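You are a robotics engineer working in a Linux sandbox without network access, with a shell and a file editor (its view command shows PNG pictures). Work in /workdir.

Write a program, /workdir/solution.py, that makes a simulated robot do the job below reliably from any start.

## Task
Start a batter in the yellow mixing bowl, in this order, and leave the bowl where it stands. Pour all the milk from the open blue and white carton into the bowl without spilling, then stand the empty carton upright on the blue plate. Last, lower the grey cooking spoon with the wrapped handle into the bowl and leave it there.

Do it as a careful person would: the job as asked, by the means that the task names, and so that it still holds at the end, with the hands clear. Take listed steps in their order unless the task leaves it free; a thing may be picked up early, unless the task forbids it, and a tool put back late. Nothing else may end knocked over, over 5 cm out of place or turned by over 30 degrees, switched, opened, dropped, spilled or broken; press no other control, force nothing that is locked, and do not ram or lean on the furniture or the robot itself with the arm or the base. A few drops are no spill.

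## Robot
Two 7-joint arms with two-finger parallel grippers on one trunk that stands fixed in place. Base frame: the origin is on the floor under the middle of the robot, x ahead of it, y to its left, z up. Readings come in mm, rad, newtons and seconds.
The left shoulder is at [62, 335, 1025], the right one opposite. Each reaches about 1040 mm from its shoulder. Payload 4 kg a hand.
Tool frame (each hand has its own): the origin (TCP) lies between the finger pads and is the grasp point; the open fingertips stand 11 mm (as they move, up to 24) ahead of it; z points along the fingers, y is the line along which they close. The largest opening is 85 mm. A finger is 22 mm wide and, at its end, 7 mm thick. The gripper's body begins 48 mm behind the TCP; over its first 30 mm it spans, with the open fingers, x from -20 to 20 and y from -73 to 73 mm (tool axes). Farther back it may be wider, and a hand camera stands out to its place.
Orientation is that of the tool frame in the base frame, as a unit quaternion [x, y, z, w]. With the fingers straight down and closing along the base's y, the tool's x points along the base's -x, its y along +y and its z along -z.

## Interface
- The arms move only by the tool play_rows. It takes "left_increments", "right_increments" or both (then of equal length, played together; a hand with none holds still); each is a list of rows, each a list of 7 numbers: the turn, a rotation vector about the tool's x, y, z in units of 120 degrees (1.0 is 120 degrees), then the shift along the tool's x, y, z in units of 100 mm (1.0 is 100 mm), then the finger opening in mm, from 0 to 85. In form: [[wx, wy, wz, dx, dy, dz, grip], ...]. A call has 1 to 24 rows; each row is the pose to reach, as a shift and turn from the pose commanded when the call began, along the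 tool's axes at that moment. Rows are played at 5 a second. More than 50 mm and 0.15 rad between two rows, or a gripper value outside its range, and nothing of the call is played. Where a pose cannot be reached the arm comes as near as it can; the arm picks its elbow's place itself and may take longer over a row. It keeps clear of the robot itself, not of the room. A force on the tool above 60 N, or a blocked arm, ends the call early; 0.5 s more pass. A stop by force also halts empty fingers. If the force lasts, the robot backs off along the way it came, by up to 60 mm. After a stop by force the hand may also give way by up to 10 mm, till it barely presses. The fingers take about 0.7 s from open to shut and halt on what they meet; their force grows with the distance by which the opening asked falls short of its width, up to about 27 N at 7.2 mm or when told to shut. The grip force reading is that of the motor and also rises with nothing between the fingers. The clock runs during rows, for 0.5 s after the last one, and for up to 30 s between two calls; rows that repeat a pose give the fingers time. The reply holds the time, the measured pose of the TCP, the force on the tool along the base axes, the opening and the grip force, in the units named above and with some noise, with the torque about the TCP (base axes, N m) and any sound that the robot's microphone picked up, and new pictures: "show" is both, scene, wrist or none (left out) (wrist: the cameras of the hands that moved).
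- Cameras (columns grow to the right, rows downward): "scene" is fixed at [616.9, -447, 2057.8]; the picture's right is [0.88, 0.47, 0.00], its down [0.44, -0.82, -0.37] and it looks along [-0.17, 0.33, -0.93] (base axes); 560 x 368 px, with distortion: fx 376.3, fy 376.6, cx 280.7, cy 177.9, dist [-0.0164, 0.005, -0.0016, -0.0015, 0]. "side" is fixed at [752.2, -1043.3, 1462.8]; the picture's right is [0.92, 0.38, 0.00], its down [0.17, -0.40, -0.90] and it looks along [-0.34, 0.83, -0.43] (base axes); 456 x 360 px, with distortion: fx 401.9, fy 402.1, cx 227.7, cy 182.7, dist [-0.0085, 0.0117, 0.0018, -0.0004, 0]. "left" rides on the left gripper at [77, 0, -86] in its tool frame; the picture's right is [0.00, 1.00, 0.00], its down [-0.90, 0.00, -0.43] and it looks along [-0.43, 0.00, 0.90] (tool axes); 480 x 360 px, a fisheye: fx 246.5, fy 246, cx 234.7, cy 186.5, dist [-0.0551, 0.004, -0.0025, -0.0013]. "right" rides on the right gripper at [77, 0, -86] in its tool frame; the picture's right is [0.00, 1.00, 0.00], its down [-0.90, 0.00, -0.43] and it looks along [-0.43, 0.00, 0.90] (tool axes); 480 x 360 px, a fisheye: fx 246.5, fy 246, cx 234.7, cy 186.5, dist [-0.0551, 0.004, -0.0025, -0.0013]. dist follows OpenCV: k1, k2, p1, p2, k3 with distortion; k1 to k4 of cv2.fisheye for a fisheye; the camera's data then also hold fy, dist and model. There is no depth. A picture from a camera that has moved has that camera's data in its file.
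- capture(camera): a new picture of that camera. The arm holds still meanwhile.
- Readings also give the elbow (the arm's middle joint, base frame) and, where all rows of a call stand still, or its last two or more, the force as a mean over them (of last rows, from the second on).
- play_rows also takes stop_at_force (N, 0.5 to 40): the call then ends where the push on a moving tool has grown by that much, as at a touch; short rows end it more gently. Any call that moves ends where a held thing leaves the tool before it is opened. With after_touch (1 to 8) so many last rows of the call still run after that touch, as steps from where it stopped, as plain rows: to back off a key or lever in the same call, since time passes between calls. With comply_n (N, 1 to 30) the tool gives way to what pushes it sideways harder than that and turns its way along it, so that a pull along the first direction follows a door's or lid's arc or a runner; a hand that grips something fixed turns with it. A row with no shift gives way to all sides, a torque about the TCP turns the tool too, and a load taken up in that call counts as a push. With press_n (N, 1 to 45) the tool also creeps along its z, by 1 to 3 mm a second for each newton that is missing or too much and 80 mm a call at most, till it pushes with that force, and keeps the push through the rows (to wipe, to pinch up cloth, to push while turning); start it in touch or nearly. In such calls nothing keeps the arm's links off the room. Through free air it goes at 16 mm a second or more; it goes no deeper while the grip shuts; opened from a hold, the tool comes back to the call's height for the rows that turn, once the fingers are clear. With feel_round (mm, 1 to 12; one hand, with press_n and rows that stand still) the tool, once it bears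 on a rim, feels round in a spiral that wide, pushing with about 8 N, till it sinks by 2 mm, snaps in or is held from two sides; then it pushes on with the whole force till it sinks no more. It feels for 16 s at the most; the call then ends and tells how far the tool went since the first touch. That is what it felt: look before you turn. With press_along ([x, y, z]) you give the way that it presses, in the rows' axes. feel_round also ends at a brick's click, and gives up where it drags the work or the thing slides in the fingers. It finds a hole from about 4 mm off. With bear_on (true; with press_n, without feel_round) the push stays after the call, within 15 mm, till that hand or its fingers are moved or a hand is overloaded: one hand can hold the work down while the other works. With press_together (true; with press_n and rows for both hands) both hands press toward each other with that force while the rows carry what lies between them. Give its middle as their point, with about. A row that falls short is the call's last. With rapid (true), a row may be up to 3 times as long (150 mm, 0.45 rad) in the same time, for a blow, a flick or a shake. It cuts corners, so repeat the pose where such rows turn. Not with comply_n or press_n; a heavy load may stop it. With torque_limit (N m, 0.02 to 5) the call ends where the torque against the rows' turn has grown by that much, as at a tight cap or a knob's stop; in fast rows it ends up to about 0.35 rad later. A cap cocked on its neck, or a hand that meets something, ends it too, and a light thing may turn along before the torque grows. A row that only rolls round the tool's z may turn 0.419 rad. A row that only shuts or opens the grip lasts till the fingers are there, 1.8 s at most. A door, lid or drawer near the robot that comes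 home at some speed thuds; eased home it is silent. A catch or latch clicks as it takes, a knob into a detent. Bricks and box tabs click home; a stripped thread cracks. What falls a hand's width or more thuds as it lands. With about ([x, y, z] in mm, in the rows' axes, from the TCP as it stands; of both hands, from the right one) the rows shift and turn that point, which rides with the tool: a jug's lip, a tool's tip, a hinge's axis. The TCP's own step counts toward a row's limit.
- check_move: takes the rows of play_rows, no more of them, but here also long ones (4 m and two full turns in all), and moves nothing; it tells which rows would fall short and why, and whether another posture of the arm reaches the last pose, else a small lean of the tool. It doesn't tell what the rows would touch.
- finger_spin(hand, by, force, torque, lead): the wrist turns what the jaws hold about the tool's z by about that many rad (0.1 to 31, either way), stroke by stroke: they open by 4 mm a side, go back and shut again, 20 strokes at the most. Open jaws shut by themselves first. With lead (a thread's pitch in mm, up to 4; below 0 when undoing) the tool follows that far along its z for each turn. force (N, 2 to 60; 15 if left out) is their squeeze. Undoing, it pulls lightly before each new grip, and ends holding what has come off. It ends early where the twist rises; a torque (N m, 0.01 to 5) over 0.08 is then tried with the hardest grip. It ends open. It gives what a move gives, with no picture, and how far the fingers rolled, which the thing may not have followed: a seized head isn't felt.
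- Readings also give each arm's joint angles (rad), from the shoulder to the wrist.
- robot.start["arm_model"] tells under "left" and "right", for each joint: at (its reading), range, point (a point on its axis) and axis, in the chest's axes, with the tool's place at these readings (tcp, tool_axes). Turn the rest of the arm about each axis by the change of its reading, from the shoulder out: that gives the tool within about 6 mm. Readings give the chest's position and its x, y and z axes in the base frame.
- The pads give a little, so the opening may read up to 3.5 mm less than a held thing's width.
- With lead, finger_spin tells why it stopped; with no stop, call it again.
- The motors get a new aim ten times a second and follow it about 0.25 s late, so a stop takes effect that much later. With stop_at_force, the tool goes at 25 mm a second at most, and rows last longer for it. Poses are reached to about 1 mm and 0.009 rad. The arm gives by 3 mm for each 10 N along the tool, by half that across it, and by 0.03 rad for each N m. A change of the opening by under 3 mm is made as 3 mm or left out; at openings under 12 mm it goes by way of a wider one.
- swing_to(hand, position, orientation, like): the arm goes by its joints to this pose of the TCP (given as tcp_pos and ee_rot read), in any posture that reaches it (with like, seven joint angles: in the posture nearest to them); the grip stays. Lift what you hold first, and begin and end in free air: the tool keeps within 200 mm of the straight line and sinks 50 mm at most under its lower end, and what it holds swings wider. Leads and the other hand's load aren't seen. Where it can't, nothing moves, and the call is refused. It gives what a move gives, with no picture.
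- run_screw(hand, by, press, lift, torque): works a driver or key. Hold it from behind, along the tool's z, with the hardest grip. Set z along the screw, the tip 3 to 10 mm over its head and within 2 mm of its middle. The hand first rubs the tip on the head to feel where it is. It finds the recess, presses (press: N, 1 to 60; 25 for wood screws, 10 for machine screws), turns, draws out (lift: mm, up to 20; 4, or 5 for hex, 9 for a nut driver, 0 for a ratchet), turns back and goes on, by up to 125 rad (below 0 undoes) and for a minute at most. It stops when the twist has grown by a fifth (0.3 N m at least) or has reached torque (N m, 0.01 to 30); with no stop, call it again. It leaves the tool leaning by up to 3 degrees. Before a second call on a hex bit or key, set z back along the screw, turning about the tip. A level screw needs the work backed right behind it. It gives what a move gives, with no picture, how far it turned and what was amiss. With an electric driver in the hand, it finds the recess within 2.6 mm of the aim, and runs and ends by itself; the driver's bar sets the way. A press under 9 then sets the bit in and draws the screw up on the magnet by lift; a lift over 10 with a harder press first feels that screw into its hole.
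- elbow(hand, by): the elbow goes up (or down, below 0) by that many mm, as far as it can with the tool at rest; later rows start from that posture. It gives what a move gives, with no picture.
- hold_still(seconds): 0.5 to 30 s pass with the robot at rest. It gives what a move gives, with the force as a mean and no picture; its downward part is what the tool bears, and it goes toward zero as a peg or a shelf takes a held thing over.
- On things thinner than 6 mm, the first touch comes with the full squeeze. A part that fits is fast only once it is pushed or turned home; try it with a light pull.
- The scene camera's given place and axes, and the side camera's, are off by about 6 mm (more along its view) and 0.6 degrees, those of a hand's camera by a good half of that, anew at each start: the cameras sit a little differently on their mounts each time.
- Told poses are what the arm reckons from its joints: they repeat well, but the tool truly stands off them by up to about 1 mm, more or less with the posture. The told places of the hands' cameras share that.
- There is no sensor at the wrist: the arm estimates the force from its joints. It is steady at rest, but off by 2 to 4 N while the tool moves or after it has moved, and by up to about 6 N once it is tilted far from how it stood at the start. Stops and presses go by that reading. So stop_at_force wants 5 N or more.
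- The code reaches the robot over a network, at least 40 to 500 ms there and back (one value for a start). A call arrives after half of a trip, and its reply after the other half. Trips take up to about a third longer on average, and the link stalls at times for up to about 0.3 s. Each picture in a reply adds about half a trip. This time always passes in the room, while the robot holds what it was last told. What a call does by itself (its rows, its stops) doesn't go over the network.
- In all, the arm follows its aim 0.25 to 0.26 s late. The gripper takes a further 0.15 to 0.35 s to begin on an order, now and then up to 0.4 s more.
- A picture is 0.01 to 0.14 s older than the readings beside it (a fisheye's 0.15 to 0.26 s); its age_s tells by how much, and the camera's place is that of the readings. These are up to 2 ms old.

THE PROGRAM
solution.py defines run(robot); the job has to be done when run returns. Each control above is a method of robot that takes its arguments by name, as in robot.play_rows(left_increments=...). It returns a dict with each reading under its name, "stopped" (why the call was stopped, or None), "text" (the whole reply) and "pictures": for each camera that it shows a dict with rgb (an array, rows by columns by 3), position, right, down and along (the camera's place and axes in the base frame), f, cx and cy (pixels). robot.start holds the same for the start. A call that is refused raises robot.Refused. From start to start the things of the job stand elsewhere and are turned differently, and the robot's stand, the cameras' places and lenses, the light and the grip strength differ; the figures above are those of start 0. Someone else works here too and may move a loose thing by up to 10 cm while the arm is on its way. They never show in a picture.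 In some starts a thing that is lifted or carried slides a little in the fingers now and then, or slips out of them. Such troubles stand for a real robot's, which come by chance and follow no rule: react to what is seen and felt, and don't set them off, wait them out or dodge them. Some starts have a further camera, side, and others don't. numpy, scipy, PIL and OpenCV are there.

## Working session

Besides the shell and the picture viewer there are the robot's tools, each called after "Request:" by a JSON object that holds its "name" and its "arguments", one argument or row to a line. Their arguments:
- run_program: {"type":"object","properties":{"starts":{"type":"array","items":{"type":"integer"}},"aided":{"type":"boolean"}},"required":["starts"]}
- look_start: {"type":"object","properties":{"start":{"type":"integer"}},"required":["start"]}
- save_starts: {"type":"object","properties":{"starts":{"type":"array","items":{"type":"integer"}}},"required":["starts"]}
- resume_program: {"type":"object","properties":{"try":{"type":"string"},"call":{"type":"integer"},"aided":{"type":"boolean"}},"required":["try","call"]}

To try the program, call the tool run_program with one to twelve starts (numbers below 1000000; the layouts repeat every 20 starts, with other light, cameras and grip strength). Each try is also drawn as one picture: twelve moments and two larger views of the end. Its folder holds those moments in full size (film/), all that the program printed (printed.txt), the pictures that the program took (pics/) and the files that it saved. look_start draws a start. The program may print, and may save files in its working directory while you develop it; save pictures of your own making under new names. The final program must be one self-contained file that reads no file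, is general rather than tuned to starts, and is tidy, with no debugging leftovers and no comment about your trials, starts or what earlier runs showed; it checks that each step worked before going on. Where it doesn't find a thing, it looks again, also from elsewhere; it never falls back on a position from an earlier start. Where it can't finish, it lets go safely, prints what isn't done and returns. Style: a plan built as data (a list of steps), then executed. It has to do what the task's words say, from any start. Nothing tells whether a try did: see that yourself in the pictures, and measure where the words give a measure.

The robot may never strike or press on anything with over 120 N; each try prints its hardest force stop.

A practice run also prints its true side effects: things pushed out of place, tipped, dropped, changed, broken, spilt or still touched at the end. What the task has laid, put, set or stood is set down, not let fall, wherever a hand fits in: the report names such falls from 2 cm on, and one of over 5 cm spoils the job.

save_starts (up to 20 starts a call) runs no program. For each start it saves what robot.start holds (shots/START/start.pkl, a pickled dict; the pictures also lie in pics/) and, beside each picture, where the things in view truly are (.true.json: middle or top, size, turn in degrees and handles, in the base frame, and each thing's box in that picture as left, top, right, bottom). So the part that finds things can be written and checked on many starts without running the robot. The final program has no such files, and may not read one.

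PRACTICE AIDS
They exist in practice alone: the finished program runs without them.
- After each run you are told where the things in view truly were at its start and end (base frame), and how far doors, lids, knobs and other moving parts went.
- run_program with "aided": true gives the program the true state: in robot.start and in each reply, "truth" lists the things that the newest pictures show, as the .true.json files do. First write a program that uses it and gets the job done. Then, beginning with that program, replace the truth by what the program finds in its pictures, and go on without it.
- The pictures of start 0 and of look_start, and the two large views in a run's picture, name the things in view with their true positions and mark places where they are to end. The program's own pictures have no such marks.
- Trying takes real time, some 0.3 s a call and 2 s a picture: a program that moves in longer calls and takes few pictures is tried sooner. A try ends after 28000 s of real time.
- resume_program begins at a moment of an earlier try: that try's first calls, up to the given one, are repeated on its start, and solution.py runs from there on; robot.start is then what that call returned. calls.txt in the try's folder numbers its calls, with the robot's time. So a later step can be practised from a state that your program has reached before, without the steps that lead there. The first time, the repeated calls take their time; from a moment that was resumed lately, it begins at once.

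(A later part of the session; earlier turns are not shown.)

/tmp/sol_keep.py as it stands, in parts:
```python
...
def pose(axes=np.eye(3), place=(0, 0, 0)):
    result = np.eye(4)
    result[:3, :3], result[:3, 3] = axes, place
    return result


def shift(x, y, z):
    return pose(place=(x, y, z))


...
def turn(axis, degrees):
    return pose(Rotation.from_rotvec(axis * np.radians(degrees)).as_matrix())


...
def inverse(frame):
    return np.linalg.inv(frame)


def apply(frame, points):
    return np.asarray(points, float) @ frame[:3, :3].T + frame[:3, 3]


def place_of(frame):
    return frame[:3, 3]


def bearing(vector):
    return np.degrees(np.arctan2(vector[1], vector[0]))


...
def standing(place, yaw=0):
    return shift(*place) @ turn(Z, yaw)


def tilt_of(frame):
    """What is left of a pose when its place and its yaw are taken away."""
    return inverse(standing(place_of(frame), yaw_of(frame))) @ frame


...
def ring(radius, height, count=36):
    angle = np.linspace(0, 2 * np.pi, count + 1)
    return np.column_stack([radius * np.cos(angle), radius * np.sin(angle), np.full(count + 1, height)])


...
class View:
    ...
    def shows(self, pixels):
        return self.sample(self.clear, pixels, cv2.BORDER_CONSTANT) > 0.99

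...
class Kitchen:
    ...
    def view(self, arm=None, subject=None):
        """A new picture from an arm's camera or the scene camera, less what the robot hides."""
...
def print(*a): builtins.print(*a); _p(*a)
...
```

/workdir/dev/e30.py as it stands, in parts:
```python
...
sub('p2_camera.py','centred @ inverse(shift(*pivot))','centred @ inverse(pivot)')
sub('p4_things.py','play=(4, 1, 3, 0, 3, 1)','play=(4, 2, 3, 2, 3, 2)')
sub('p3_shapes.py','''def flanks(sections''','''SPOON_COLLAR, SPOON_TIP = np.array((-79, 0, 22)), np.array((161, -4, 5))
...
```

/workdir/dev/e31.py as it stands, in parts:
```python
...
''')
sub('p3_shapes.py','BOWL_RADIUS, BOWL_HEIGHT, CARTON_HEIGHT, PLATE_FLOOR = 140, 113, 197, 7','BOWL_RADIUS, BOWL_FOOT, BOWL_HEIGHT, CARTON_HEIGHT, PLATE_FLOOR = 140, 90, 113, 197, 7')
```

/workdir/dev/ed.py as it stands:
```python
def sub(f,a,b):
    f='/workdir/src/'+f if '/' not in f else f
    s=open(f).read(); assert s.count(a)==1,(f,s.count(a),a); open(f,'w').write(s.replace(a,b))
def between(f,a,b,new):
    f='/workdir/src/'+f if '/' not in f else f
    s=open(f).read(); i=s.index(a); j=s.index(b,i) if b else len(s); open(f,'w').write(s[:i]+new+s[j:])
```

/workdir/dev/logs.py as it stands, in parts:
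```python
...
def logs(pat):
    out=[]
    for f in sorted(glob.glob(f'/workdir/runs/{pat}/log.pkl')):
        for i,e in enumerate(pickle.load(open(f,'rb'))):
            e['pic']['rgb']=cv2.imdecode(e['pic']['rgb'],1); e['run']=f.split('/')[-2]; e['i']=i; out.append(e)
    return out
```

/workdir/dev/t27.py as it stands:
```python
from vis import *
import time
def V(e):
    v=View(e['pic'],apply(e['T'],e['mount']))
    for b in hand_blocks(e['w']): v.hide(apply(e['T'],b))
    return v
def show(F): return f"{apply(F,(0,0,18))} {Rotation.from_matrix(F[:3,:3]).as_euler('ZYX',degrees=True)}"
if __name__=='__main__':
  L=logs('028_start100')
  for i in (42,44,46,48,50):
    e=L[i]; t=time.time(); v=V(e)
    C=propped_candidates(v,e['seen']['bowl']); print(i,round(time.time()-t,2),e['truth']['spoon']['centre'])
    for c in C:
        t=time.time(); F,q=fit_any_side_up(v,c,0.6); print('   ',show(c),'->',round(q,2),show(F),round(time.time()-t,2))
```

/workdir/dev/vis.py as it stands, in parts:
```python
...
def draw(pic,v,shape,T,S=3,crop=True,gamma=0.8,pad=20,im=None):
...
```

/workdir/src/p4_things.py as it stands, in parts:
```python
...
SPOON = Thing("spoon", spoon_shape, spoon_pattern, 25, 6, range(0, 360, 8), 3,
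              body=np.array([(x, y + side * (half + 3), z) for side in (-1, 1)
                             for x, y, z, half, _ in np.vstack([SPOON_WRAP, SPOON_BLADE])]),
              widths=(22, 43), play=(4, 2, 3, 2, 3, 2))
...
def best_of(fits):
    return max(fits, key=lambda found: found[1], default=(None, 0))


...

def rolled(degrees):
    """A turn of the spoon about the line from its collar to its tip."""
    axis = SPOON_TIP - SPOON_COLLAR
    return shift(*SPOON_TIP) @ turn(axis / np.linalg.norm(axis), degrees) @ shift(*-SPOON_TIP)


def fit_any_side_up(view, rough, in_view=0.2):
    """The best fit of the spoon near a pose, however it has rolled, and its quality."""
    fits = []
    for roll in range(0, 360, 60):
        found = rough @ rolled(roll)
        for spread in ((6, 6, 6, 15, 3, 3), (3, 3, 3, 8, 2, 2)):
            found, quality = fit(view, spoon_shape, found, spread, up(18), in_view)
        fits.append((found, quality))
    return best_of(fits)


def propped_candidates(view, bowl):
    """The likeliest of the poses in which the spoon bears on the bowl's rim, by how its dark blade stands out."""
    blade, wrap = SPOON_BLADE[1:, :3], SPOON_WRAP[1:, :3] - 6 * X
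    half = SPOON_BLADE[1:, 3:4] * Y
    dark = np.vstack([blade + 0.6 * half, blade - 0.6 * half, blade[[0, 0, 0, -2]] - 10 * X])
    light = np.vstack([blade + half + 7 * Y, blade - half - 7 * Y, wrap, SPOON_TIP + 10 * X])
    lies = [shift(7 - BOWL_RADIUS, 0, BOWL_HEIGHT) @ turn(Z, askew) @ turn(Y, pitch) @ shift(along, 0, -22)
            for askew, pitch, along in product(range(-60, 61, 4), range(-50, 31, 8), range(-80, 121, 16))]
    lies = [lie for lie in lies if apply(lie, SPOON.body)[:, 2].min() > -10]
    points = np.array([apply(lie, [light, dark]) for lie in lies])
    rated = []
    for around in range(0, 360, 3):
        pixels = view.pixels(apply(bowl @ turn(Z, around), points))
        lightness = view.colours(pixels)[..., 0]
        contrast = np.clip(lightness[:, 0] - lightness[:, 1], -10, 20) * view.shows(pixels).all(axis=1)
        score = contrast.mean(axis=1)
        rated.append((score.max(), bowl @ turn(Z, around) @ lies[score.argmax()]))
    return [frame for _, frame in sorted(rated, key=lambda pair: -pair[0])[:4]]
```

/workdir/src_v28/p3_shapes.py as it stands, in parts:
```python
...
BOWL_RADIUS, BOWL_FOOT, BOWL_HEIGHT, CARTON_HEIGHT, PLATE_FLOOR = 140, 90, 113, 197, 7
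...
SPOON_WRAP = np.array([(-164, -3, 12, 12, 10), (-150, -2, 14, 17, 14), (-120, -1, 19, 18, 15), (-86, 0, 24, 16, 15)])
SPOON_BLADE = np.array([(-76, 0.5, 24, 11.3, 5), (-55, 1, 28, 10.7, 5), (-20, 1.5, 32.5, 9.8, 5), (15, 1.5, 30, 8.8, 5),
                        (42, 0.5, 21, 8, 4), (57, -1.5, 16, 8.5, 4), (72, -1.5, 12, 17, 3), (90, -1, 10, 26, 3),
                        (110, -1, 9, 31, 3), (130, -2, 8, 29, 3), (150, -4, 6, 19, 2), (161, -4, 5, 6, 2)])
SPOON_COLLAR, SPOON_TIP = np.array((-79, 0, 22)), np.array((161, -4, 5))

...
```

```bash
cd /workdir; grep -h "look_over_spoon/glance" runs/02[1-8]*/trace.txt | grep "tilt 8$" | sed 's/.* q\([0-9.]*\) .*/\1/' | sort | tr '\n' ' '; echo; cd dev; python - <<'E'
from ed import *
between('p4_things.py','def rolled',None,'''def rolled(degrees):
    """A turn of the spoon about the line from its collar to its tip."""
    axis = SPOON_TIP - SPOON_COLLAR
    return shift(*SPOON_TIP) @ turn(axis / np.linalg.norm(axis), degrees) @ shift(*-SPOON_TIP)


def laid(roll):
    """The pose in which the spoon comes to rest on a level top with that roll, its collar over the origin."""
    skin = np.vstack([(x, y, z) + ring(1, 0, 16)[:, ::-1] * (0, wide, thick)
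                      for x, y, z, wide, thick in np.vstack([SPOON_WRAP, SPOON_BLADE])])
    lies = [turn(Y, pitch) @ rolled(roll) for pitch in np.arange(-15, 15, 0.5)]
    lie = min((up(-apply(lie, skin)[:, 2].min()) @ lie for lie in lies), key=lambda lie: apply(lie, SPOON_MIDDLE)[2])
    return shift(*apply(lie, SPOON_COLLAR) * (-1, -1, 0)) @ lie


def propped(spoon, level):
    """Whether the spoon at this pose is borne by more than the worktop."""
    return apply(spoon, SPOON.body)[:, 2].max() > level + 90


def fit_any_side_up(view, rough, level):
    """The best fit of the spoon near a pose, however it has rolled, and its quality."""
    if propped(rough, level):
        fits = [fit(view, spoon_shape, rough @ rolled(roll), (6, 6, 6, 15, 3, 3), up(18)) for roll in range(0, 360, 60)]
        return best_of(fit(view, spoon_shape, found, (3, 3, 3, 8, 2, 2), up(18), 0.6) for found, _ in fits)
    collar, tip = apply(rough, [SPOON_COLLAR, SPOON_TIP])
    lies = [standing((*collar[:2], level), bearing(tip - collar)) @ laid(roll) for roll in range(0, 360, 15)]
    return best_of(fit(view, spoon_shape, lie, (8, 8, 0, 0, 0, 3), inverse(tilt_of(lie)), 0.6) for lie in lies)


def stands_out(view, axes, places):
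    """How much darker than its surroundings the spoon's blade would be at each of many poses."""
    blade, half = SPOON_BLADE[1:, :3], SPOON_BLADE[1:, 3:4] * Y
    wrap = SPOON_WRAP[1:, :3] - 6 * X
    dark = np.vstack([blade + 0.5 * half, blade - 0.5 * half, blade[[0, 0, 0, -2]] - 10 * X])
    light = np.vstack([blade + half + 8 * Y, blade - half - 8 * Y, wrap, SPOON_TIP + 10 * X])
    pixels = view.pixels(np.einsum("nij,skj->nski", axes, [light, dark]) + places[:, None, None])
    colours = view.colours(pixels)
    contrast = colours[:, 0, :, 0] - colours[:, 1, :, 0] - np.maximum(abs(colours[:, 1, :, 2]) - 15, 0)
    return (np.clip(contrast, -10, 20) * view.shows(pixels).all(axis=1)).mean(axis=1)


def search_on_bowl(view, bowl):
    """The best fit of the spoon with its shaft borne by the bowl's rim, and its quality.

    A guess tells where round the rim it bears, how askew it lies, its pitch, and which part of it bears.
    """
    random = np.random.default_rng(0)
    guesses = random.uniform((0, -65, -50, -110), (360, 65, 30, 90), (30000, 4))
    for scatter in (1, 0.7, 0.4, 0.2, 0):
        around, askew, pitch, part = guesses.T
        axes = Rotation.from_euler("ZY", np.column_stack([around + askew, pitch]), degrees=True)
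        rim = Rotation.from_euler("Z", around, degrees=True).apply((7 - BOWL_RADIUS, 0, BOWL_HEIGHT))
        places = place_of(bowl) + rim - axes.apply(part[:, None] * X + 22 * Z)
        score = stands_out(view, axes.as_matrix(), places)
        best = np.argsort(-score)[:1500]
        guesses = np.repeat(guesses[best], 20, axis=0) + scatter * random.normal(0, (4, 4, 8, 12), (30000, 4))
    return pose(axes[best[0]].as_matrix(), places[best[0]]), score.max()
''')
sub('p3_shapes.py','SPOON_COLLAR, SPOON_TIP = np.array((-79, 0, 22)), np.array((161, -4, 5))','SPOON_COLLAR, SPOON_MIDDLE, SPOON_TIP = np.array([(-79, 0, 22), (0, 0, 18), (161, -4, 5)])')
E
cat > t31.py <<'E'
from t27 import *
import sys
part=int(sys.argv[1]); n=0
for run in sorted(glob.glob('/workdir/runs/030_*'))+['/workdir/runs/028_start100']:
    L=logs(run.split('/')[-1])
    E=[e for e in L if e['cam']=='left' and ('find/spot' in e['tag'] or e['tag'].endswith('/find') or e['tag']=='lay_spoon' or e['tag']=='take_spoon/locate')]
    seen=set()
    for e in E:
        t=e['truth'].get('spoon',{}); key=(tuple(np.round(e['T'][:3,3]/20)),tuple(t.get('centre',[])))
        if key in seen: continue
        seen.add(key); n+=1
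        if n%2!=part: continue
        t0=time.time(); v=V(e); G,s=search_on_bowl(v,e['seen']['bowl']); F,q=fit_any_side_up(v,G,850)
        ok=t and np.linalg.norm(apply(F,(0,0,18))-t['centre'])<25
        print('OK ' if ok else 'no ',f's{s:.1f} q{q:.2f}',e['run'],e['i'],e['tag'][-10:],show(F),t.get('centre'),t.get('yaw'),t.get('tilt'),round(time.time()-t0,1),flush=True)
E
(python t31.py 0 > /tmp/a.txt &) ; python t31.py 1 > /tmp/b.txt; sleep 8; cat /tmp/a.txt /tmp/b.txt | sort -k1,1 -k2.2n | cut -c1-150
```

```text
0.02 0.03 0.04 0.09 0.27 0.82 0.82 0.82 0.83 0.83 0.83 0.84 0.84 0.84 0.85 0.85 0.85 0.85 0.85 0.85 0.85 0.85 0.86 0.86 0.86 0.87 0.87 0.87 0.87 0.88 0.88 0.88 0.88 0.88 0.89 
OK  s16.0 q0.78 030_start109 38 oon/locate [567.3  93.9 947.4] [ -70.4  -31.2 -157.4] [569.0, 91.0, 945.0] -71.0 31 2.2
OK  s17.4 q0.90 028_start100 48 ecall/find [474.2 133.  950.9] [ -72.6  -25.4 -173.9] [473.0, 132.0, 949.0] -72.0 34 1.8
OK  s18.1 q0.87 030_start114 77 lay_spoon [545.1  -5.5 923.7] [-91.5  18.5  -3.4] [536.0, 3.0, 936.0] -90.0 23 2.3
OK  s18.1 q0.87 030_start115 38 oon/locate [587.   97.4 944.4] [-99.1 -29.1  15. ] [588.0, 99.0, 943.0] -100.0 30 2.5
OK  s18.1 q0.88 030_start104 56 lay_spoon [591.7  -1.9 923.9] [-92.2  18.8   0. ] [585.0, 3.0, 936.0] -91.0 22 2.7
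OK  s18.5 q0.89 030_start116 54 lay_spoon [482.   -8.5 951.1] [ -94.4   15.  -122.5] [478.0, -7.0, 956.0] -93.0 124 2.7
OK  s18.7 q0.86 030_start114 62 oon/locate [546.2  78.2 955. ] [-106.5  -32.7    5.5] [545.0, 82.0, 950.0] -106.0 33 2.3
OK  s18.9 q0.87 030_start114 51 oon/locate [552.1  77.6 954.1] [-100.8  -32.4    0.8] [550.0, 83.0, 949.0] -101.0 34 2.4
OK  s18.9 q0.91 030_start101 53 lay_spoon [548.3  -2.4 928.1] [-92.7  17.8   7.3] [541.0, 4.0, 937.0] -91.0 20 2.4
OK  s19.0 q0.87 030_start114 53 oon/locate [551.8  77.2 953.8] [-100.8  -32.3    0.8] [550.0, 83.0, 949.0] -101.0 34 2.5
OK  s19.0 q0.88 028_start100 41 oon/locate [475.  132.1 955. ] [-72.5 -30.9   1.4] [473.0, 132.0, 949.0] -72.0 34 2.4
OK  s19.0 q0.88 028_start100 43 oon/locate [475.  132.6 954.8] [-72.5 -31.3   1.9] [473.0, 132.0, 949.0] -72.0 34 2.1
OK  s19.1 q0.87 030_start104 38 oon/locate [635.1  84.5 943.7] [-93.2 -31.4   0.2] [633.0, 84.0, 946.0] -94.0 32 2.6
OK  s19.1 q0.90 030_start108 38 oon/locate [597.3 189.9 941.6] [-98.9 -23.9   0.7] [592.0, 195.0, 943.0] -101.0 31 2.6
OK  s19.2 q0.93 030_start116 71 lay_spoon [484.4   0.6 932. ] [-85.   18.4   7.2] [479.0, 2.0, 937.0] -85.0 20 2.3
no  s14.0 q0.51 030_start113 26 oon/locate [ 672.9 -102.1  918.6] [-88.3   7.9 -19.8] [588.0, 208.0, 868.0] -112.0 8 2.4
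no  s14.4 q0.46 030_start115 26 oon/locate [650.8   8.7 981.3] [ 130.    50.7 -169.2] [588.0, 208.0, 868.0] -112.0 8 2.2
no  s15.1 q0.61 030_start111 38 oon/locate [666.  -48.3 926.8] [-79.7  13.6 -78.8] [662.0, 191.0, 872.0] -3.0 114 2.5
no  s15.2 q0.60 030_start105 40 oon/locate [656.5 -56.7 935.7] [-87.   16.5 -70.5] [513.0, 154.0, 941.0] -120.0 30 2.4
no  s15.2 q0.63 030_start110 46 ecall/find [647.9 -79.1 934.4] [-93.7  17.2 -70.3] [236.0, 404.0, 18.0] -86.0 8 1.9
no  s15.3 q0.62 030_start110 56 oon/locate [666.2 -49.3 923.5] [-80.4  14.4 -81. ] [236.0, 404.0, 18.0] -86.0 8 2.3
no  s15.3 q0.62 030_start111 40 oon/locate [663.3 -62.9 928.1] [-83.7  15.9 -75.9] [662.0, 191.0, 872.0] -3.0 114 2.1
no  s15.4 q0.54 030_start101 26 oon/locate [ 659.3 -101.1  939. ] [-85.5  10.9 -76.5] [588.0, 208.0, 868.0] -112.0 8 2.9
no  s15.4 q0.54 030_start108 26 oon/locate [660.5   4.7 938.8] [-83.5  14.6  -9.5] [588.0, 308.0, 868.0] -112.0 8 2.0
no  s15.4 q0.72 028_start100 50 ecall/find [ 543.4 -169.7  873. ] [162.  -49.7   0.5] [473.0, 132.0, 949.0] -72.0 34 1.8
no  s15.5 q0.64 030_start105 38 oon/locate [680.2 -56.  902.6] [-74.9  26.3 -83.2] [513.0, 154.0, 941.0] -120.0 30 2.6
no  s15.6 q0.55 030_start110 27 oon/locate [679.9 -31.9 909.1] [-69.4  12.4 -89.4] [588.0, 258.0, 868.0] -112.0 8 2.5
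no  s15.6 q0.55 030_start111 26 oon/locate [681.8 -28.6 907.9] [-67.3  13.2 -85.2] [588.0, 258.0, 868.0] -112.0 8 2.3
no  s15.6 q0.64 030_start110 39 oon/locate [663.2 -68.2 922.4] [-85.7  18.   -8.7] [236.0, 404.0, 18.0] -86.0 8 2.1
no  s15.9 q0.41 028_start100 26 oon/locate [607.6   7.7 992.3] [ -60.1  -17.3 -139.8] [538.0, 258.0, 868.0] -112.0 8 2.4
no  s16.0 q0.54 030_start116 26 oon/locate [618.2 -85.6 931.1] [-78.1  10.6 -83.2] [538.0, 208.0, 868.0] -112.0 8 2.9
no  s16.0 q0.66 030_start116 38 oon/locate [ 612.3 -118.9  922. ] [-89.1  11.9 -77.4] [659.0, 140.0, 869.0] -56.0 143 2.5
no  s16.1 q0.41 030_start109 26 oon/locate [ 538.9  107.2 1046.9] [ -44.    63.2 -135.4] [588.0, 208.0, 868.0] -112.0 8 2.4
no  s16.3 q0.43 030_start109 40 oon/locate [ 545.7  119.9 1042.8] [-61.   52.1  37.8] [569.0, 91.0, 945.0] -71.0 31 2.5
no  s16.3 q0.57 030_start108 56 lay_spoon [536.2 170.6 955.8] [-28.6  61.8  39.3] [538.0, 104.0, 940.0] -88.0 19 2.2
no  s16.3 q0.61 030_start112 26 oon/locate [737.4  12.9 902. ] [-68.7  14.5 -86.4] [638.0, 308.0, 868.0] -112.0 8 2.4
no  s16.3 q0.82 030_start109 56 lay_spoon [561.  -13.3 889.8] [-94.9  19.3  -6.7] [539.0, 4.0, 935.0] -91.0 28 2.2
no  s16.4 q0.64 030_start112 56 lay_spoon [602.9  80.3 903.5] [-86.2  32.4 -12. ] [587.0, 101.0, 935.0] -90.0 27 2.4
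no  s16.5 q0.56 030_start114 39 oon/locate [668.9 -74.5 933.4] [-68.1  17.7 -12.2] [588.0, 208.0, 868.0] -112.0 8 2.4
no  s16.6 q0.40 030_start113 60 lay_spoon [541.6  43.7 944.1] [-59.8  42.1 -65.6] [539.0, -2.0, 950.0] -91.0 160 2.6
no  s16.6 q0.59 030_start110 48 ecall/find [ 589.4 -118.8  944.7] [-126.9   25.9  -69. ] [236.0, 404.0, 18.0] -86.0 8 2.1
no  s16.7 q0.69 030_start105 47 ecall/find [ 596.2 -158.6  887.4] [169.1 -43.3  -6.3] [513.0, 154.0, 941.0] -120.0 30 2.3
no  s17.0 q0.54 030_start101 38 oon/locate [ 560.8  114.3 1038. ] [-60.6  53.6  -8.8] [729.0, 185.0, 873.0] -64.0 109 2.9
no  s17.2 q0.28 030_start104 26 oon/locate [ 612.3   97.1 1024.6] [ -52.3   70.3 -132.2] [638.0, 208.0, 868.0] -112.0 8 2.3
no  s17.2 q0.34 030_start105 26 oon/locate [ 556.4  148.8 1040.1] [-50.4  61.1 -10.3] [588.0, 258.0, 868.0] -112.0 8 2.8
no  s17.3 q0.41 030_start113 38 oon/locate [ 558.8  130.6 1055.8] [ -54.8   53.7 -125.8] [698.0, 49.0, 869.0] -56.0 172 2.4
no  s17.3 q0.65 030_start112 38 oon/locate [619.6 193.3 912.3] [-103.6  -44.7    4.5] [604.0, 215.0, 941.0] -95.0 30 2.5
no  s17.7 q0.51 030_start110 44 ecall/find [ 584.9  215.4 1052.9] [-71.   37.3 -50.5] [236.0, 404.0, 18.0] -86.0 8 2.0
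no  s17.8 q0.70 030_start112 40 oon/locate [620.5 194.8 911.2] [-103.   -42.8    5.6] [604.0, 215.0, 941.0] -95.0 30 2.4
no  s17.9 q0.41 030_start105 45 ecall/find [ 564.7  143.3 1037.9] [ -64.9   73.9 -125.7] [513.0, 154.0, 941.0] -120.0 30 2.3
no  s18.1 q0.44 030_start113 45 oon/locate [ 546.7  137.8 1065.8] [-49.9  49.6 -39.4] [702.0, 48.0, 869.0] -55.0 172 2.7
no  s18.1 q0.47 030_start105 43 ecall/find [ 582.4  207.8 1034.2] [-74.   35.6   1.4] [513.0, 154.0, 941.0] -120.0 30 2.8
no  s18.3 q0.48 028_start100 29 ecall/find [ 554.3  192.5 1018.1] [ -71.8   34.7 -128.7] [538.0, 258.0, 868.0] -112.0 8 2.3
no  s18.4 q0.46 028_start100 46 ecall/find [ 549.3  194.6 1025.1] [-83.8  36.8  44.8] [473.0, 132.0, 949.0] -72.0 34 2.1
no  s18.4 q0.49 030_start116 55 oon/locate [ 530.9  116.2 1034.8] [ -66.    56.3 -131.9] [478.0, -7.0, 956.0] -93.0 124 2.3
no  s18.5 q0.86 030_start115 56 lay_spoon [527.  -10.3 902.2] [-63.5  15.9  -7.2] [505.0, -6.0, 936.0] -60.0 24 2.3
```

```bash
cd /workdir/dev; python - <<'E'
from ed import *
between('p4_things.py','def search_on_bowl',None,'''def search_on_bowl(view, bowl):
    """The likeliest pose of the spoon with its shaft on the bowl's rim and one end on a floor.

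    A guess tells where round the rim it bears, how askew it lies, its pitch, and which part of it bears.
    """
    random = np.random.default_rng(0)
    guesses = random.uniform((0, -65, -55, -110), (360, 65, 35, 100), (300000, 4))
    for scatter in (1, 0.6, 0.3, 0):
        around, askew, pitch, part = guesses.T
        axes = Rotation.from_euler("ZY", np.column_stack([around + askew, pitch]), degrees=True)
        rim = Rotation.from_euler("Z", around, degrees=True).apply((7 - BOWL_RADIUS, 0, BOWL_HEIGHT))
        places = rim - axes.apply(part[:, None] * X + 22 * Z)
        butt, tip = places + axes.apply(SPOON_BUTT), places + axes.apply(SPOON_TIP)
        inside = (np.hypot(*tip.T[:2]) < 105) & (abs(tip[:, 2] - 25) < 25) & (part < -20)
        borne = np.flatnonzero((inside | (abs(butt[:, 2] - 13) < 12)) & (abs(askew) < 65))[:30000]
        axes, places = axes[borne].as_matrix(), places[borne] + place_of(bowl)
        score = stands_out(view, axes, places)
        best = np.argsort(-score)[:600]
        guesses = np.tile(guesses[borne[best]], (60, 1)) + scatter * random.normal(0, (4, 4, 4, 12), (60 * len(best), 4))
    return pose(axes[best[0]], places[best[0]]), score.max()
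''')
sub('p3_shapes.py','SPOON_COLLAR, SPOON_MIDDLE, SPOON_TIP = np.array([(-79, 0, 22), (0, 0, 18), (161, -4, 5)])','SPOON_BUTT, SPOON_COLLAR, SPOON_MIDDLE, SPOON_TIP = np.array([(-160, 0, 13), (-79, 0, 22), (0, 0, 18), (161, -4, 5)])')
E
(python t31.py 0 > /tmp/a.txt &) ; python t31.py 1 > /tmp/b.txt; sleep 8; cat /tmp/a.txt /tmp/b.txt | sort -k1,1 -k2.2n | cut -c1-150
```

```text
OK  s12.2 q0.76 030_start105 40 oon/locate [513.6 154.2 944. ] [-119.2  -27.7   15.5] [513.0, 154.0, 941.0] -120.0 30 2.7
OK  s12.2 q0.78 030_start105 38 oon/locate [513.6 153.6 943.6] [-119.   -26.8   15.9] [513.0, 154.0, 941.0] -120.0 30 2.1
OK  s12.4 q0.80 030_start105 45 ecall/find [512.  154.1 944.1] [-119.1  -28.1   15.5] [513.0, 154.0, 941.0] -120.0 30 1.9
OK  s13.1 q0.63 028_start100 50 ecall/find [479.4 127.8 940.7] [ -74.4  -25.7 -173. ] [473.0, 132.0, 949.0] -72.0 34 1.7
OK  s14.7 q0.79 030_start109 56 lay_spoon [545.4   0.2 920.7] [-91.5  23.2 -10. ] [539.0, 4.0, 935.0] -91.0 28 2.3
OK  s14.8 q0.86 030_start116 55 oon/locate [480.4  -6.3 957.8] [ -92.5   16.5 -121.5] [478.0, -7.0, 956.0] -93.0 124 2.3
OK  s14.9 q0.85 030_start108 56 lay_spoon [541.3 100.7 951.8] [-89.    5.6   8.6] [538.0, 104.0, 940.0] -88.0 19 2.6
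OK  s15.4 q0.78 030_start112 56 lay_spoon [596.9  96.7 922.7] [-91.   23.2  -6.6] [587.0, 101.0, 935.0] -90.0 27 2.2
OK  s16.0 q0.78 030_start109 38 oon/locate [567.3  94.  947.7] [ -70.4  -31.3 -157.4] [569.0, 91.0, 945.0] -71.0 31 2.1
OK  s16.0 q0.83 030_start113 60 lay_spoon [550.   -9.8 932.6] [ -92.8   16.9 -175.4] [539.0, -2.0, 950.0] -91.0 160 2.4
OK  s16.1 q0.88 030_start112 38 oon/locate [608.6 211.4 939.9] [-93.1 -22.9   1.3] [604.0, 215.0, 941.0] -95.0 30 1.9
OK  s16.2 q0.86 030_start112 40 oon/locate [609.4 211.4 938.2] [-92.9 -22.3   1.1] [604.0, 215.0, 941.0] -95.0 30 2.2
OK  s16.3 q0.82 030_start109 40 oon/locate [569.2  91.8 947.8] [-70.9 -28.9   4.8] [569.0, 91.0, 945.0] -71.0 31 2.3
OK  s16.4 q0.86 028_start100 46 ecall/find [476.2 137.2 956.3] [-73.1 -31.6   0.9] [473.0, 132.0, 949.0] -72.0 34 2.5
OK  s17.5 q0.90 028_start100 48 ecall/find [474.2 133.  951. ] [ -72.7  -25.3 -173.9] [473.0, 132.0, 949.0] -72.0 34 1.4
OK  s17.9 q0.87 030_start116 54 lay_spoon [486.9 -12.5 941.7] [ -95.5   13.7 -124.4] [478.0, -7.0, 956.0] -93.0 124 2.5
OK  s18.0 q0.88 030_start115 38 oon/locate [586.9  97.5 944.8] [-99.  -28.9  14.9] [588.0, 99.0, 943.0] -100.0 30 2.0
OK  s18.1 q0.86 030_start104 56 lay_spoon [592.1  -2.2 923.2] [-92.3  18.7   0.4] [585.0, 3.0, 936.0] -91.0 22 2.2
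OK  s18.1 q0.87 030_start114 77 lay_spoon [544.4  -4.9 925.2] [-91.4  18.7  -3.2] [536.0, 3.0, 936.0] -90.0 23 2.2
OK  s18.7 q0.86 030_start114 62 oon/locate [546.2  78.2 955.1] [-106.5  -32.7    5.5] [545.0, 82.0, 950.0] -106.0 33 2.8
OK  s18.9 q0.87 030_start104 38 oon/locate [634.8  84.6 944.4] [-93.  -31.1   0.3] [633.0, 84.0, 946.0] -94.0 32 2.1
OK  s18.9 q0.87 030_start114 51 oon/locate [552.1  77.6 954.1] [-100.8  -32.4    0.8] [550.0, 83.0, 949.0] -101.0 34 2.2
OK  s18.9 q0.88 028_start100 43 oon/locate [475.  132.6 954.9] [-72.5 -31.2   1.9] [473.0, 132.0, 949.0] -72.0 34 2.4
OK  s19.0 q0.87 030_start114 53 oon/locate [551.8  77.2 953.8] [-100.8  -32.3    0.8] [550.0, 83.0, 949.0] -101.0 34 2.7
OK  s19.0 q0.88 028_start100 41 oon/locate [474.9 132.1 954.7] [-72.5 -31.1   1.5] [473.0, 132.0, 949.0] -72.0 34 2.0
OK  s19.1 q0.90 030_start108 38 oon/locate [597.4 189.8 941.1] [-98.9 -23.7   0.6] [592.0, 195.0, 943.0] -101.0 31 2.5
OK  s19.1 q0.93 030_start101 53 lay_spoon [549.4  -3.2 926. ] [-93.   17.5   7.8] [541.0, 4.0, 937.0] -91.0 20 2.2
OK  s19.2 q0.93 030_start116 71 lay_spoon [484.4   0.6 932. ] [-85.   18.4   7.2] [479.0, 2.0, 937.0] -85.0 20 2.5
no  s10.2 q0.41 030_start111 40 oon/locate [ 457.6  -71.  1021.6] [ 83.9 -59.2 112.3] [662.0, 191.0, 872.0] -3.0 114 2.2
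no  s10.2 q0.49 030_start110 46 ecall/find [ 458.5  -80.9 1015.6] [ 76.3 -70.  101.8] [236.0, 404.0, 18.0] -86.0 8 2.3
no  s10.2 q0.61 030_start116 38 oon/locate [ 425.7 -195.4  933.9] [ 44.8 -41.5 115.5] [659.0, 140.0, 869.0] -56.0 143 1.9
no  s10.3 q0.43 030_start111 38 oon/locate [ 459.3  -65.3 1027.9] [ 84.6 -58.6 109.5] [662.0, 191.0, 872.0] -3.0 114 2.3
no  s10.4 q0.43 030_start113 38 oon/locate [654.8 -31.  968.5] [-120.   -33.2  -89.9] [698.0, 49.0, 869.0] -56.0 172 2.7
no  s10.4 q0.49 030_start110 56 oon/locate [ 457.9  -54.9 1032.1] [ 87.5 -57.4 113.8] [236.0, 404.0, 18.0] -86.0 8 2.2
no  s10.6 q0.49 028_start100 29 ecall/find [621.9  10.  985.6] [-171.5  -27.5 -169.7] [538.0, 258.0, 868.0] -112.0 8 2.3
no  s10.7 q0.35 030_start113 26 oon/locate [ 448.2 -145.1 1016.4] [ 75.1 -60.1  76.6] [588.0, 208.0, 868.0] -112.0 8 2.1
no  s10.7 q0.41 030_start111 26 oon/locate [ 614.4   72.5 1018.5] [-66.6 -60.8 -33.7] [588.0, 258.0, 868.0] -112.0 8 2.4
no  s10.8 q0.52 030_start116 26 oon/locate [ 410.2 -135.1  988.5] [ 75.9 -54.2 105.4] [538.0, 208.0, 868.0] -112.0 8 2.0
no  s10.9 q0.43 030_start114 39 oon/locate [ 462.  -115.6 1027.4] [ 82.3 -58.6 115.6] [588.0, 208.0, 868.0] -112.0 8 2.2
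no  s11.0 q0.55 030_start110 39 oon/locate [ 455.2  -71.7 1010.7] [ 81.1 -58.4 110.9] [236.0, 404.0, 18.0] -86.0 8 2.7
no  s11.6 q0.40 030_start108 26 oon/locate [721.9  89.2 929.9] [-138.   -17.7  102.8] [588.0, 308.0, 868.0] -112.0 8 2.4
no  s11.6 q0.55 030_start105 47 ecall/find [500.8 -97.9 986.7] [ 48.9 -58.2  58.4] [513.0, 154.0, 941.0] -120.0 30 2.2
no  s11.9 q0.57 030_start110 48 ecall/find [ 492.7  -87.  1003.5] [ 46.2 -59.2  55.8] [236.0, 404.0, 18.0] -86.0 8 2.6
no  s12.0 q0.46 030_start110 27 oon/locate [ 607.4   56.1 1011.1] [-109.3  -59.2   -6.6] [588.0, 258.0, 868.0] -112.0 8 2.1
no  s12.2 q0.40 030_start115 26 oon/locate [605.1  37.7 989.1] [-37.7 -48.2 -58.9] [588.0, 208.0, 868.0] -112.0 8 2.1
no  s12.5 q0.49 030_start105 26 oon/locate [700.2 -91.7 939.9] [-171.4   -9.3  121.8] [588.0, 258.0, 868.0] -112.0 8 2.1
no  s12.8 q0.48 030_start104 26 oon/locate [776.7 -41.9 920.8] [-133.1  -14.7  -82.5] [638.0, 208.0, 868.0] -112.0 8 2.3
no  s12.9 q0.50 030_start109 26 oon/locate [ 676.2 -151.9  933.3] [174.7 -21.  126.8] [588.0, 208.0, 868.0] -112.0 8 2.6
no  s13.0 q0.48 030_start112 26 oon/locate [763.4  -1.  944.1] [-162.4  -12.2  122.2] [638.0, 308.0, 868.0] -112.0 8 2.6
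no  s13.4 q0.45 028_start100 26 oon/locate [557.2  76.9 997.8] [ -63.5  -52.8 -111.2] [538.0, 258.0, 868.0] -112.0 8 2.6
no  s14.5 q0.52 030_start105 43 ecall/find [486.  102.9 960. ] [-93.4  25.7 163.9] [513.0, 154.0, 941.0] -120.0 30 1.8
no  s18.6 q0.86 030_start115 56 lay_spoon [526.  -10.1 903.9] [-63.4  16.2  -7. ] [505.0, -6.0, 936.0] -60.0 24 1.7
no  s9.7 q0.57 030_start110 44 ecall/find [ 480.9 -194.6  909.3] [ 20.7 -28.8 113.3] [236.0, 404.0, 18.0] -86.0 8 2.4
no  s9.8 q0.39 030_start101 38 oon/locate [ 446.3 -126.7 1015.6] [ 78.7 -64.7 175.1] [729.0, 185.0, 873.0] -64.0 109 2.4
no  s9.8 q0.57 030_start101 26 oon/locate [ 446.8 -110.6 1002.1] [ 75.6 -50.3 122.1] [588.0, 208.0, 868.0] -112.0 8 2.1
no  s9.9 q0.37 030_start113 45 oon/locate [661.1 -19.7 974.5] [-131.3  -43.6   53.2] [702.0, 48.0, 869.0] -55.0 172 2.7
```

```bash
cd /workdir/dev; cat > t32.py <<'E'
from t27 import *
for r in range(0,181,15): print(r,show(laid(r)),end=' | ')
print()
ims=[]
for run,I in (('030_start101',(39,40)),('030_start111',(39,43,48,44)),('030_start113',(39,40,46)),('030_start116',(39,40)),('017_start23',(27,34)),('030_start104',(27,)),('030_start105',(27,)),('030_start108',(27,)),('030_start109',(27,)),('030_start111',(27,)),('030_start116',(27,))):
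    L=logs(run)
    for i in I:
        e=L[i]; t=e['truth']['spoon']; v=V(e); t0=time.time()
        F,q=fit_any_side_up(v,standing((t['centre'][0]+5,t['centre'][1]-6,850),t['yaw']+3),850)
        print(run,i,round(q,2),show(F),'true',t['centre'],t['yaw'],t['tilt'],t['foot_top_z'],round(time.time()-t0,1))
        if t['tilt']!=8: ims.append(cv2.resize(draw(e['pic'],v,spoon_shape,F,S=2,crop=False),(640,480),interpolation=cv2.INTER_AREA))
ims=ims[:12]
cv2.imwrite('../pics/z.png',np.vstack([np.hstack(ims[k:k+3]) for k in range(0,len(ims),3)])[...,::-1])
E
python t32.py
```

```text
0 [79.   0.  16.7] [0.  0.5 0. ] | 15 [79.  -0.5 18.8] [-1.1 -0.1 15. ] | 30 [79.1 -1.  22. ] [-2.2 -0.9 30. ] | 45 [79.1 -1.5 25.2] [-3.1 -2.  45. ] | 60 [79.1 -2.  27.3] [-4.  -2.8 60.1] | 75 [79.  -2.5 27.6] [-4.6 -2.9 75.2] | 90 [78.9 -2.9 26.5] [-5.  -2.9 90.2] | 105 [78.9 -3.2 24.1] [ -5.1  -2.3 105.2] | 120 [78.9 -3.4 21.2] [ -4.9  -1.2 120.2] | 135 [79.  -3.4 18.6] [ -4.5   0.7 135.1] | 150 [79.  -3.2 16.9] [ -3.8   4.1 149.9] | 165 [79.  -3.  17.6] [ -2.9   4.2 164.9] | 180 [79.  -2.6 18. ] [ -1.9   4.1 180. ] | 
030_start101 39 0.72 [730.3 181.3 876.5] [-64.3  -2.9  90.2] true [729.0, 185.0, 873.0] -64.0 109 [830.0, 915.0] 0.8
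030_start101 40 0.74 [732.8 180.7 874.1] [-63.4  -2.3 105.2] true [729.0, 185.0, 873.0] -64.0 109 [830.0, 915.0] 0.8
030_start111 39 0.55 [664.4 189.  874.2] [ -3.3  -3.  -90.1] true [662.0, 191.0, 872.0] -3.0 114 [831.0, 913.0] 0.8
030_start111 43 0.71 [663.8 191.6 870.3] [  -4.1   -1.1 -120. ] true [662.0, 191.0, 872.0] -3.0 114 [831.0, 913.0] 0.7
030_start111 48 0.6 [664.8 191.6 870.3] [  -4.3   -1.1 -120. ] true [662.0, 191.0, 872.0] -3.0 114 [831.0, 913.0] 0.7
030_start111 44 0.64 [666.1 203.5 868.4] [  -4.2    4.  -149.9] true [662.0, 191.0, 872.0] -3.0 114 [831.0, 913.0] 0.7
030_start113 39 0.91 [698.8  50.9 868.4] [ -55.5    4.2 -165. ] true [698.0, 49.0, 869.0] -56.0 172 [844.0, 893.0] 0.5
030_start113 40 0.7 [701.2  45.1 868.4] [ -55.5    4.2 -165. ] true [698.0, 49.0, 869.0] -56.0 172 [844.0, 893.0] 0.7
030_start113 46 0.72 [705.8  44.6 866.7] [-55.6   0.5   0. ] true [702.0, 48.0, 869.0] -55.0 172 [844.0, 893.0] 0.7
030_start116 39 0.79 [661.9 138.3 870.9] [-56.8  -1.  -30. ] true [659.0, 140.0, 869.0] -56.0 143 [834.0, 904.0] 0.7
030_start116 40 0.77 [664.2 139.  868.4] [ -57.1    4.  -149.9] true [659.0, 140.0, 869.0] -56.0 143 [834.0, 904.0] 0.7
017_start23 27 0.84 [588.  258.  866.7] [-111.8    0.5   -0. ] true [588.0, 258.0, 868.0] -112.0 8 [842.0, 894.0] 0.7
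017_start23 34 0.69 [512.8 312.6 874.1] [-128.8   -2.3  105.2] true [514.0, 316.0, 873.0] -129.0 109 [830.0, 915.0] 0.7
030_start104 27 0.85 [639.4 207.7 866.7] [-112.     0.5    0. ] true [638.0, 208.0, 868.0] -112.0 8 [842.0, 894.0] 0.7
030_start105 27 0.86 [590.6 256.9 866.7] [-112.2    0.5    0. ] true [588.0, 258.0, 868.0] -112.0 8 [842.0, 894.0] 0.7
030_start108 27 0.82 [588.6 306.6 866.7] [-112.5    0.5    0. ] true [588.0, 308.0, 868.0] -112.0 8 [842.0, 894.0] 0.7
030_start109 27 0.82 [588.5 208.9 866.7] [-111.8    0.5    0. ] true [588.0, 208.0, 868.0] -112.0 8 [842.0, 894.0] 0.7
030_start111 27 0.84 [586.  256.1 866.7] [-112.3    0.5    0. ] true [588.0, 258.0, 868.0] -112.0 8 [842.0, 894.0] 0.7
030_start116 27 0.83 [538.8 207.2 866.7] [-111.9    0.5    0. ] true [538.0, 208.0, 868.0] -112.0 8 [842.0, 894.0] 0.8
```

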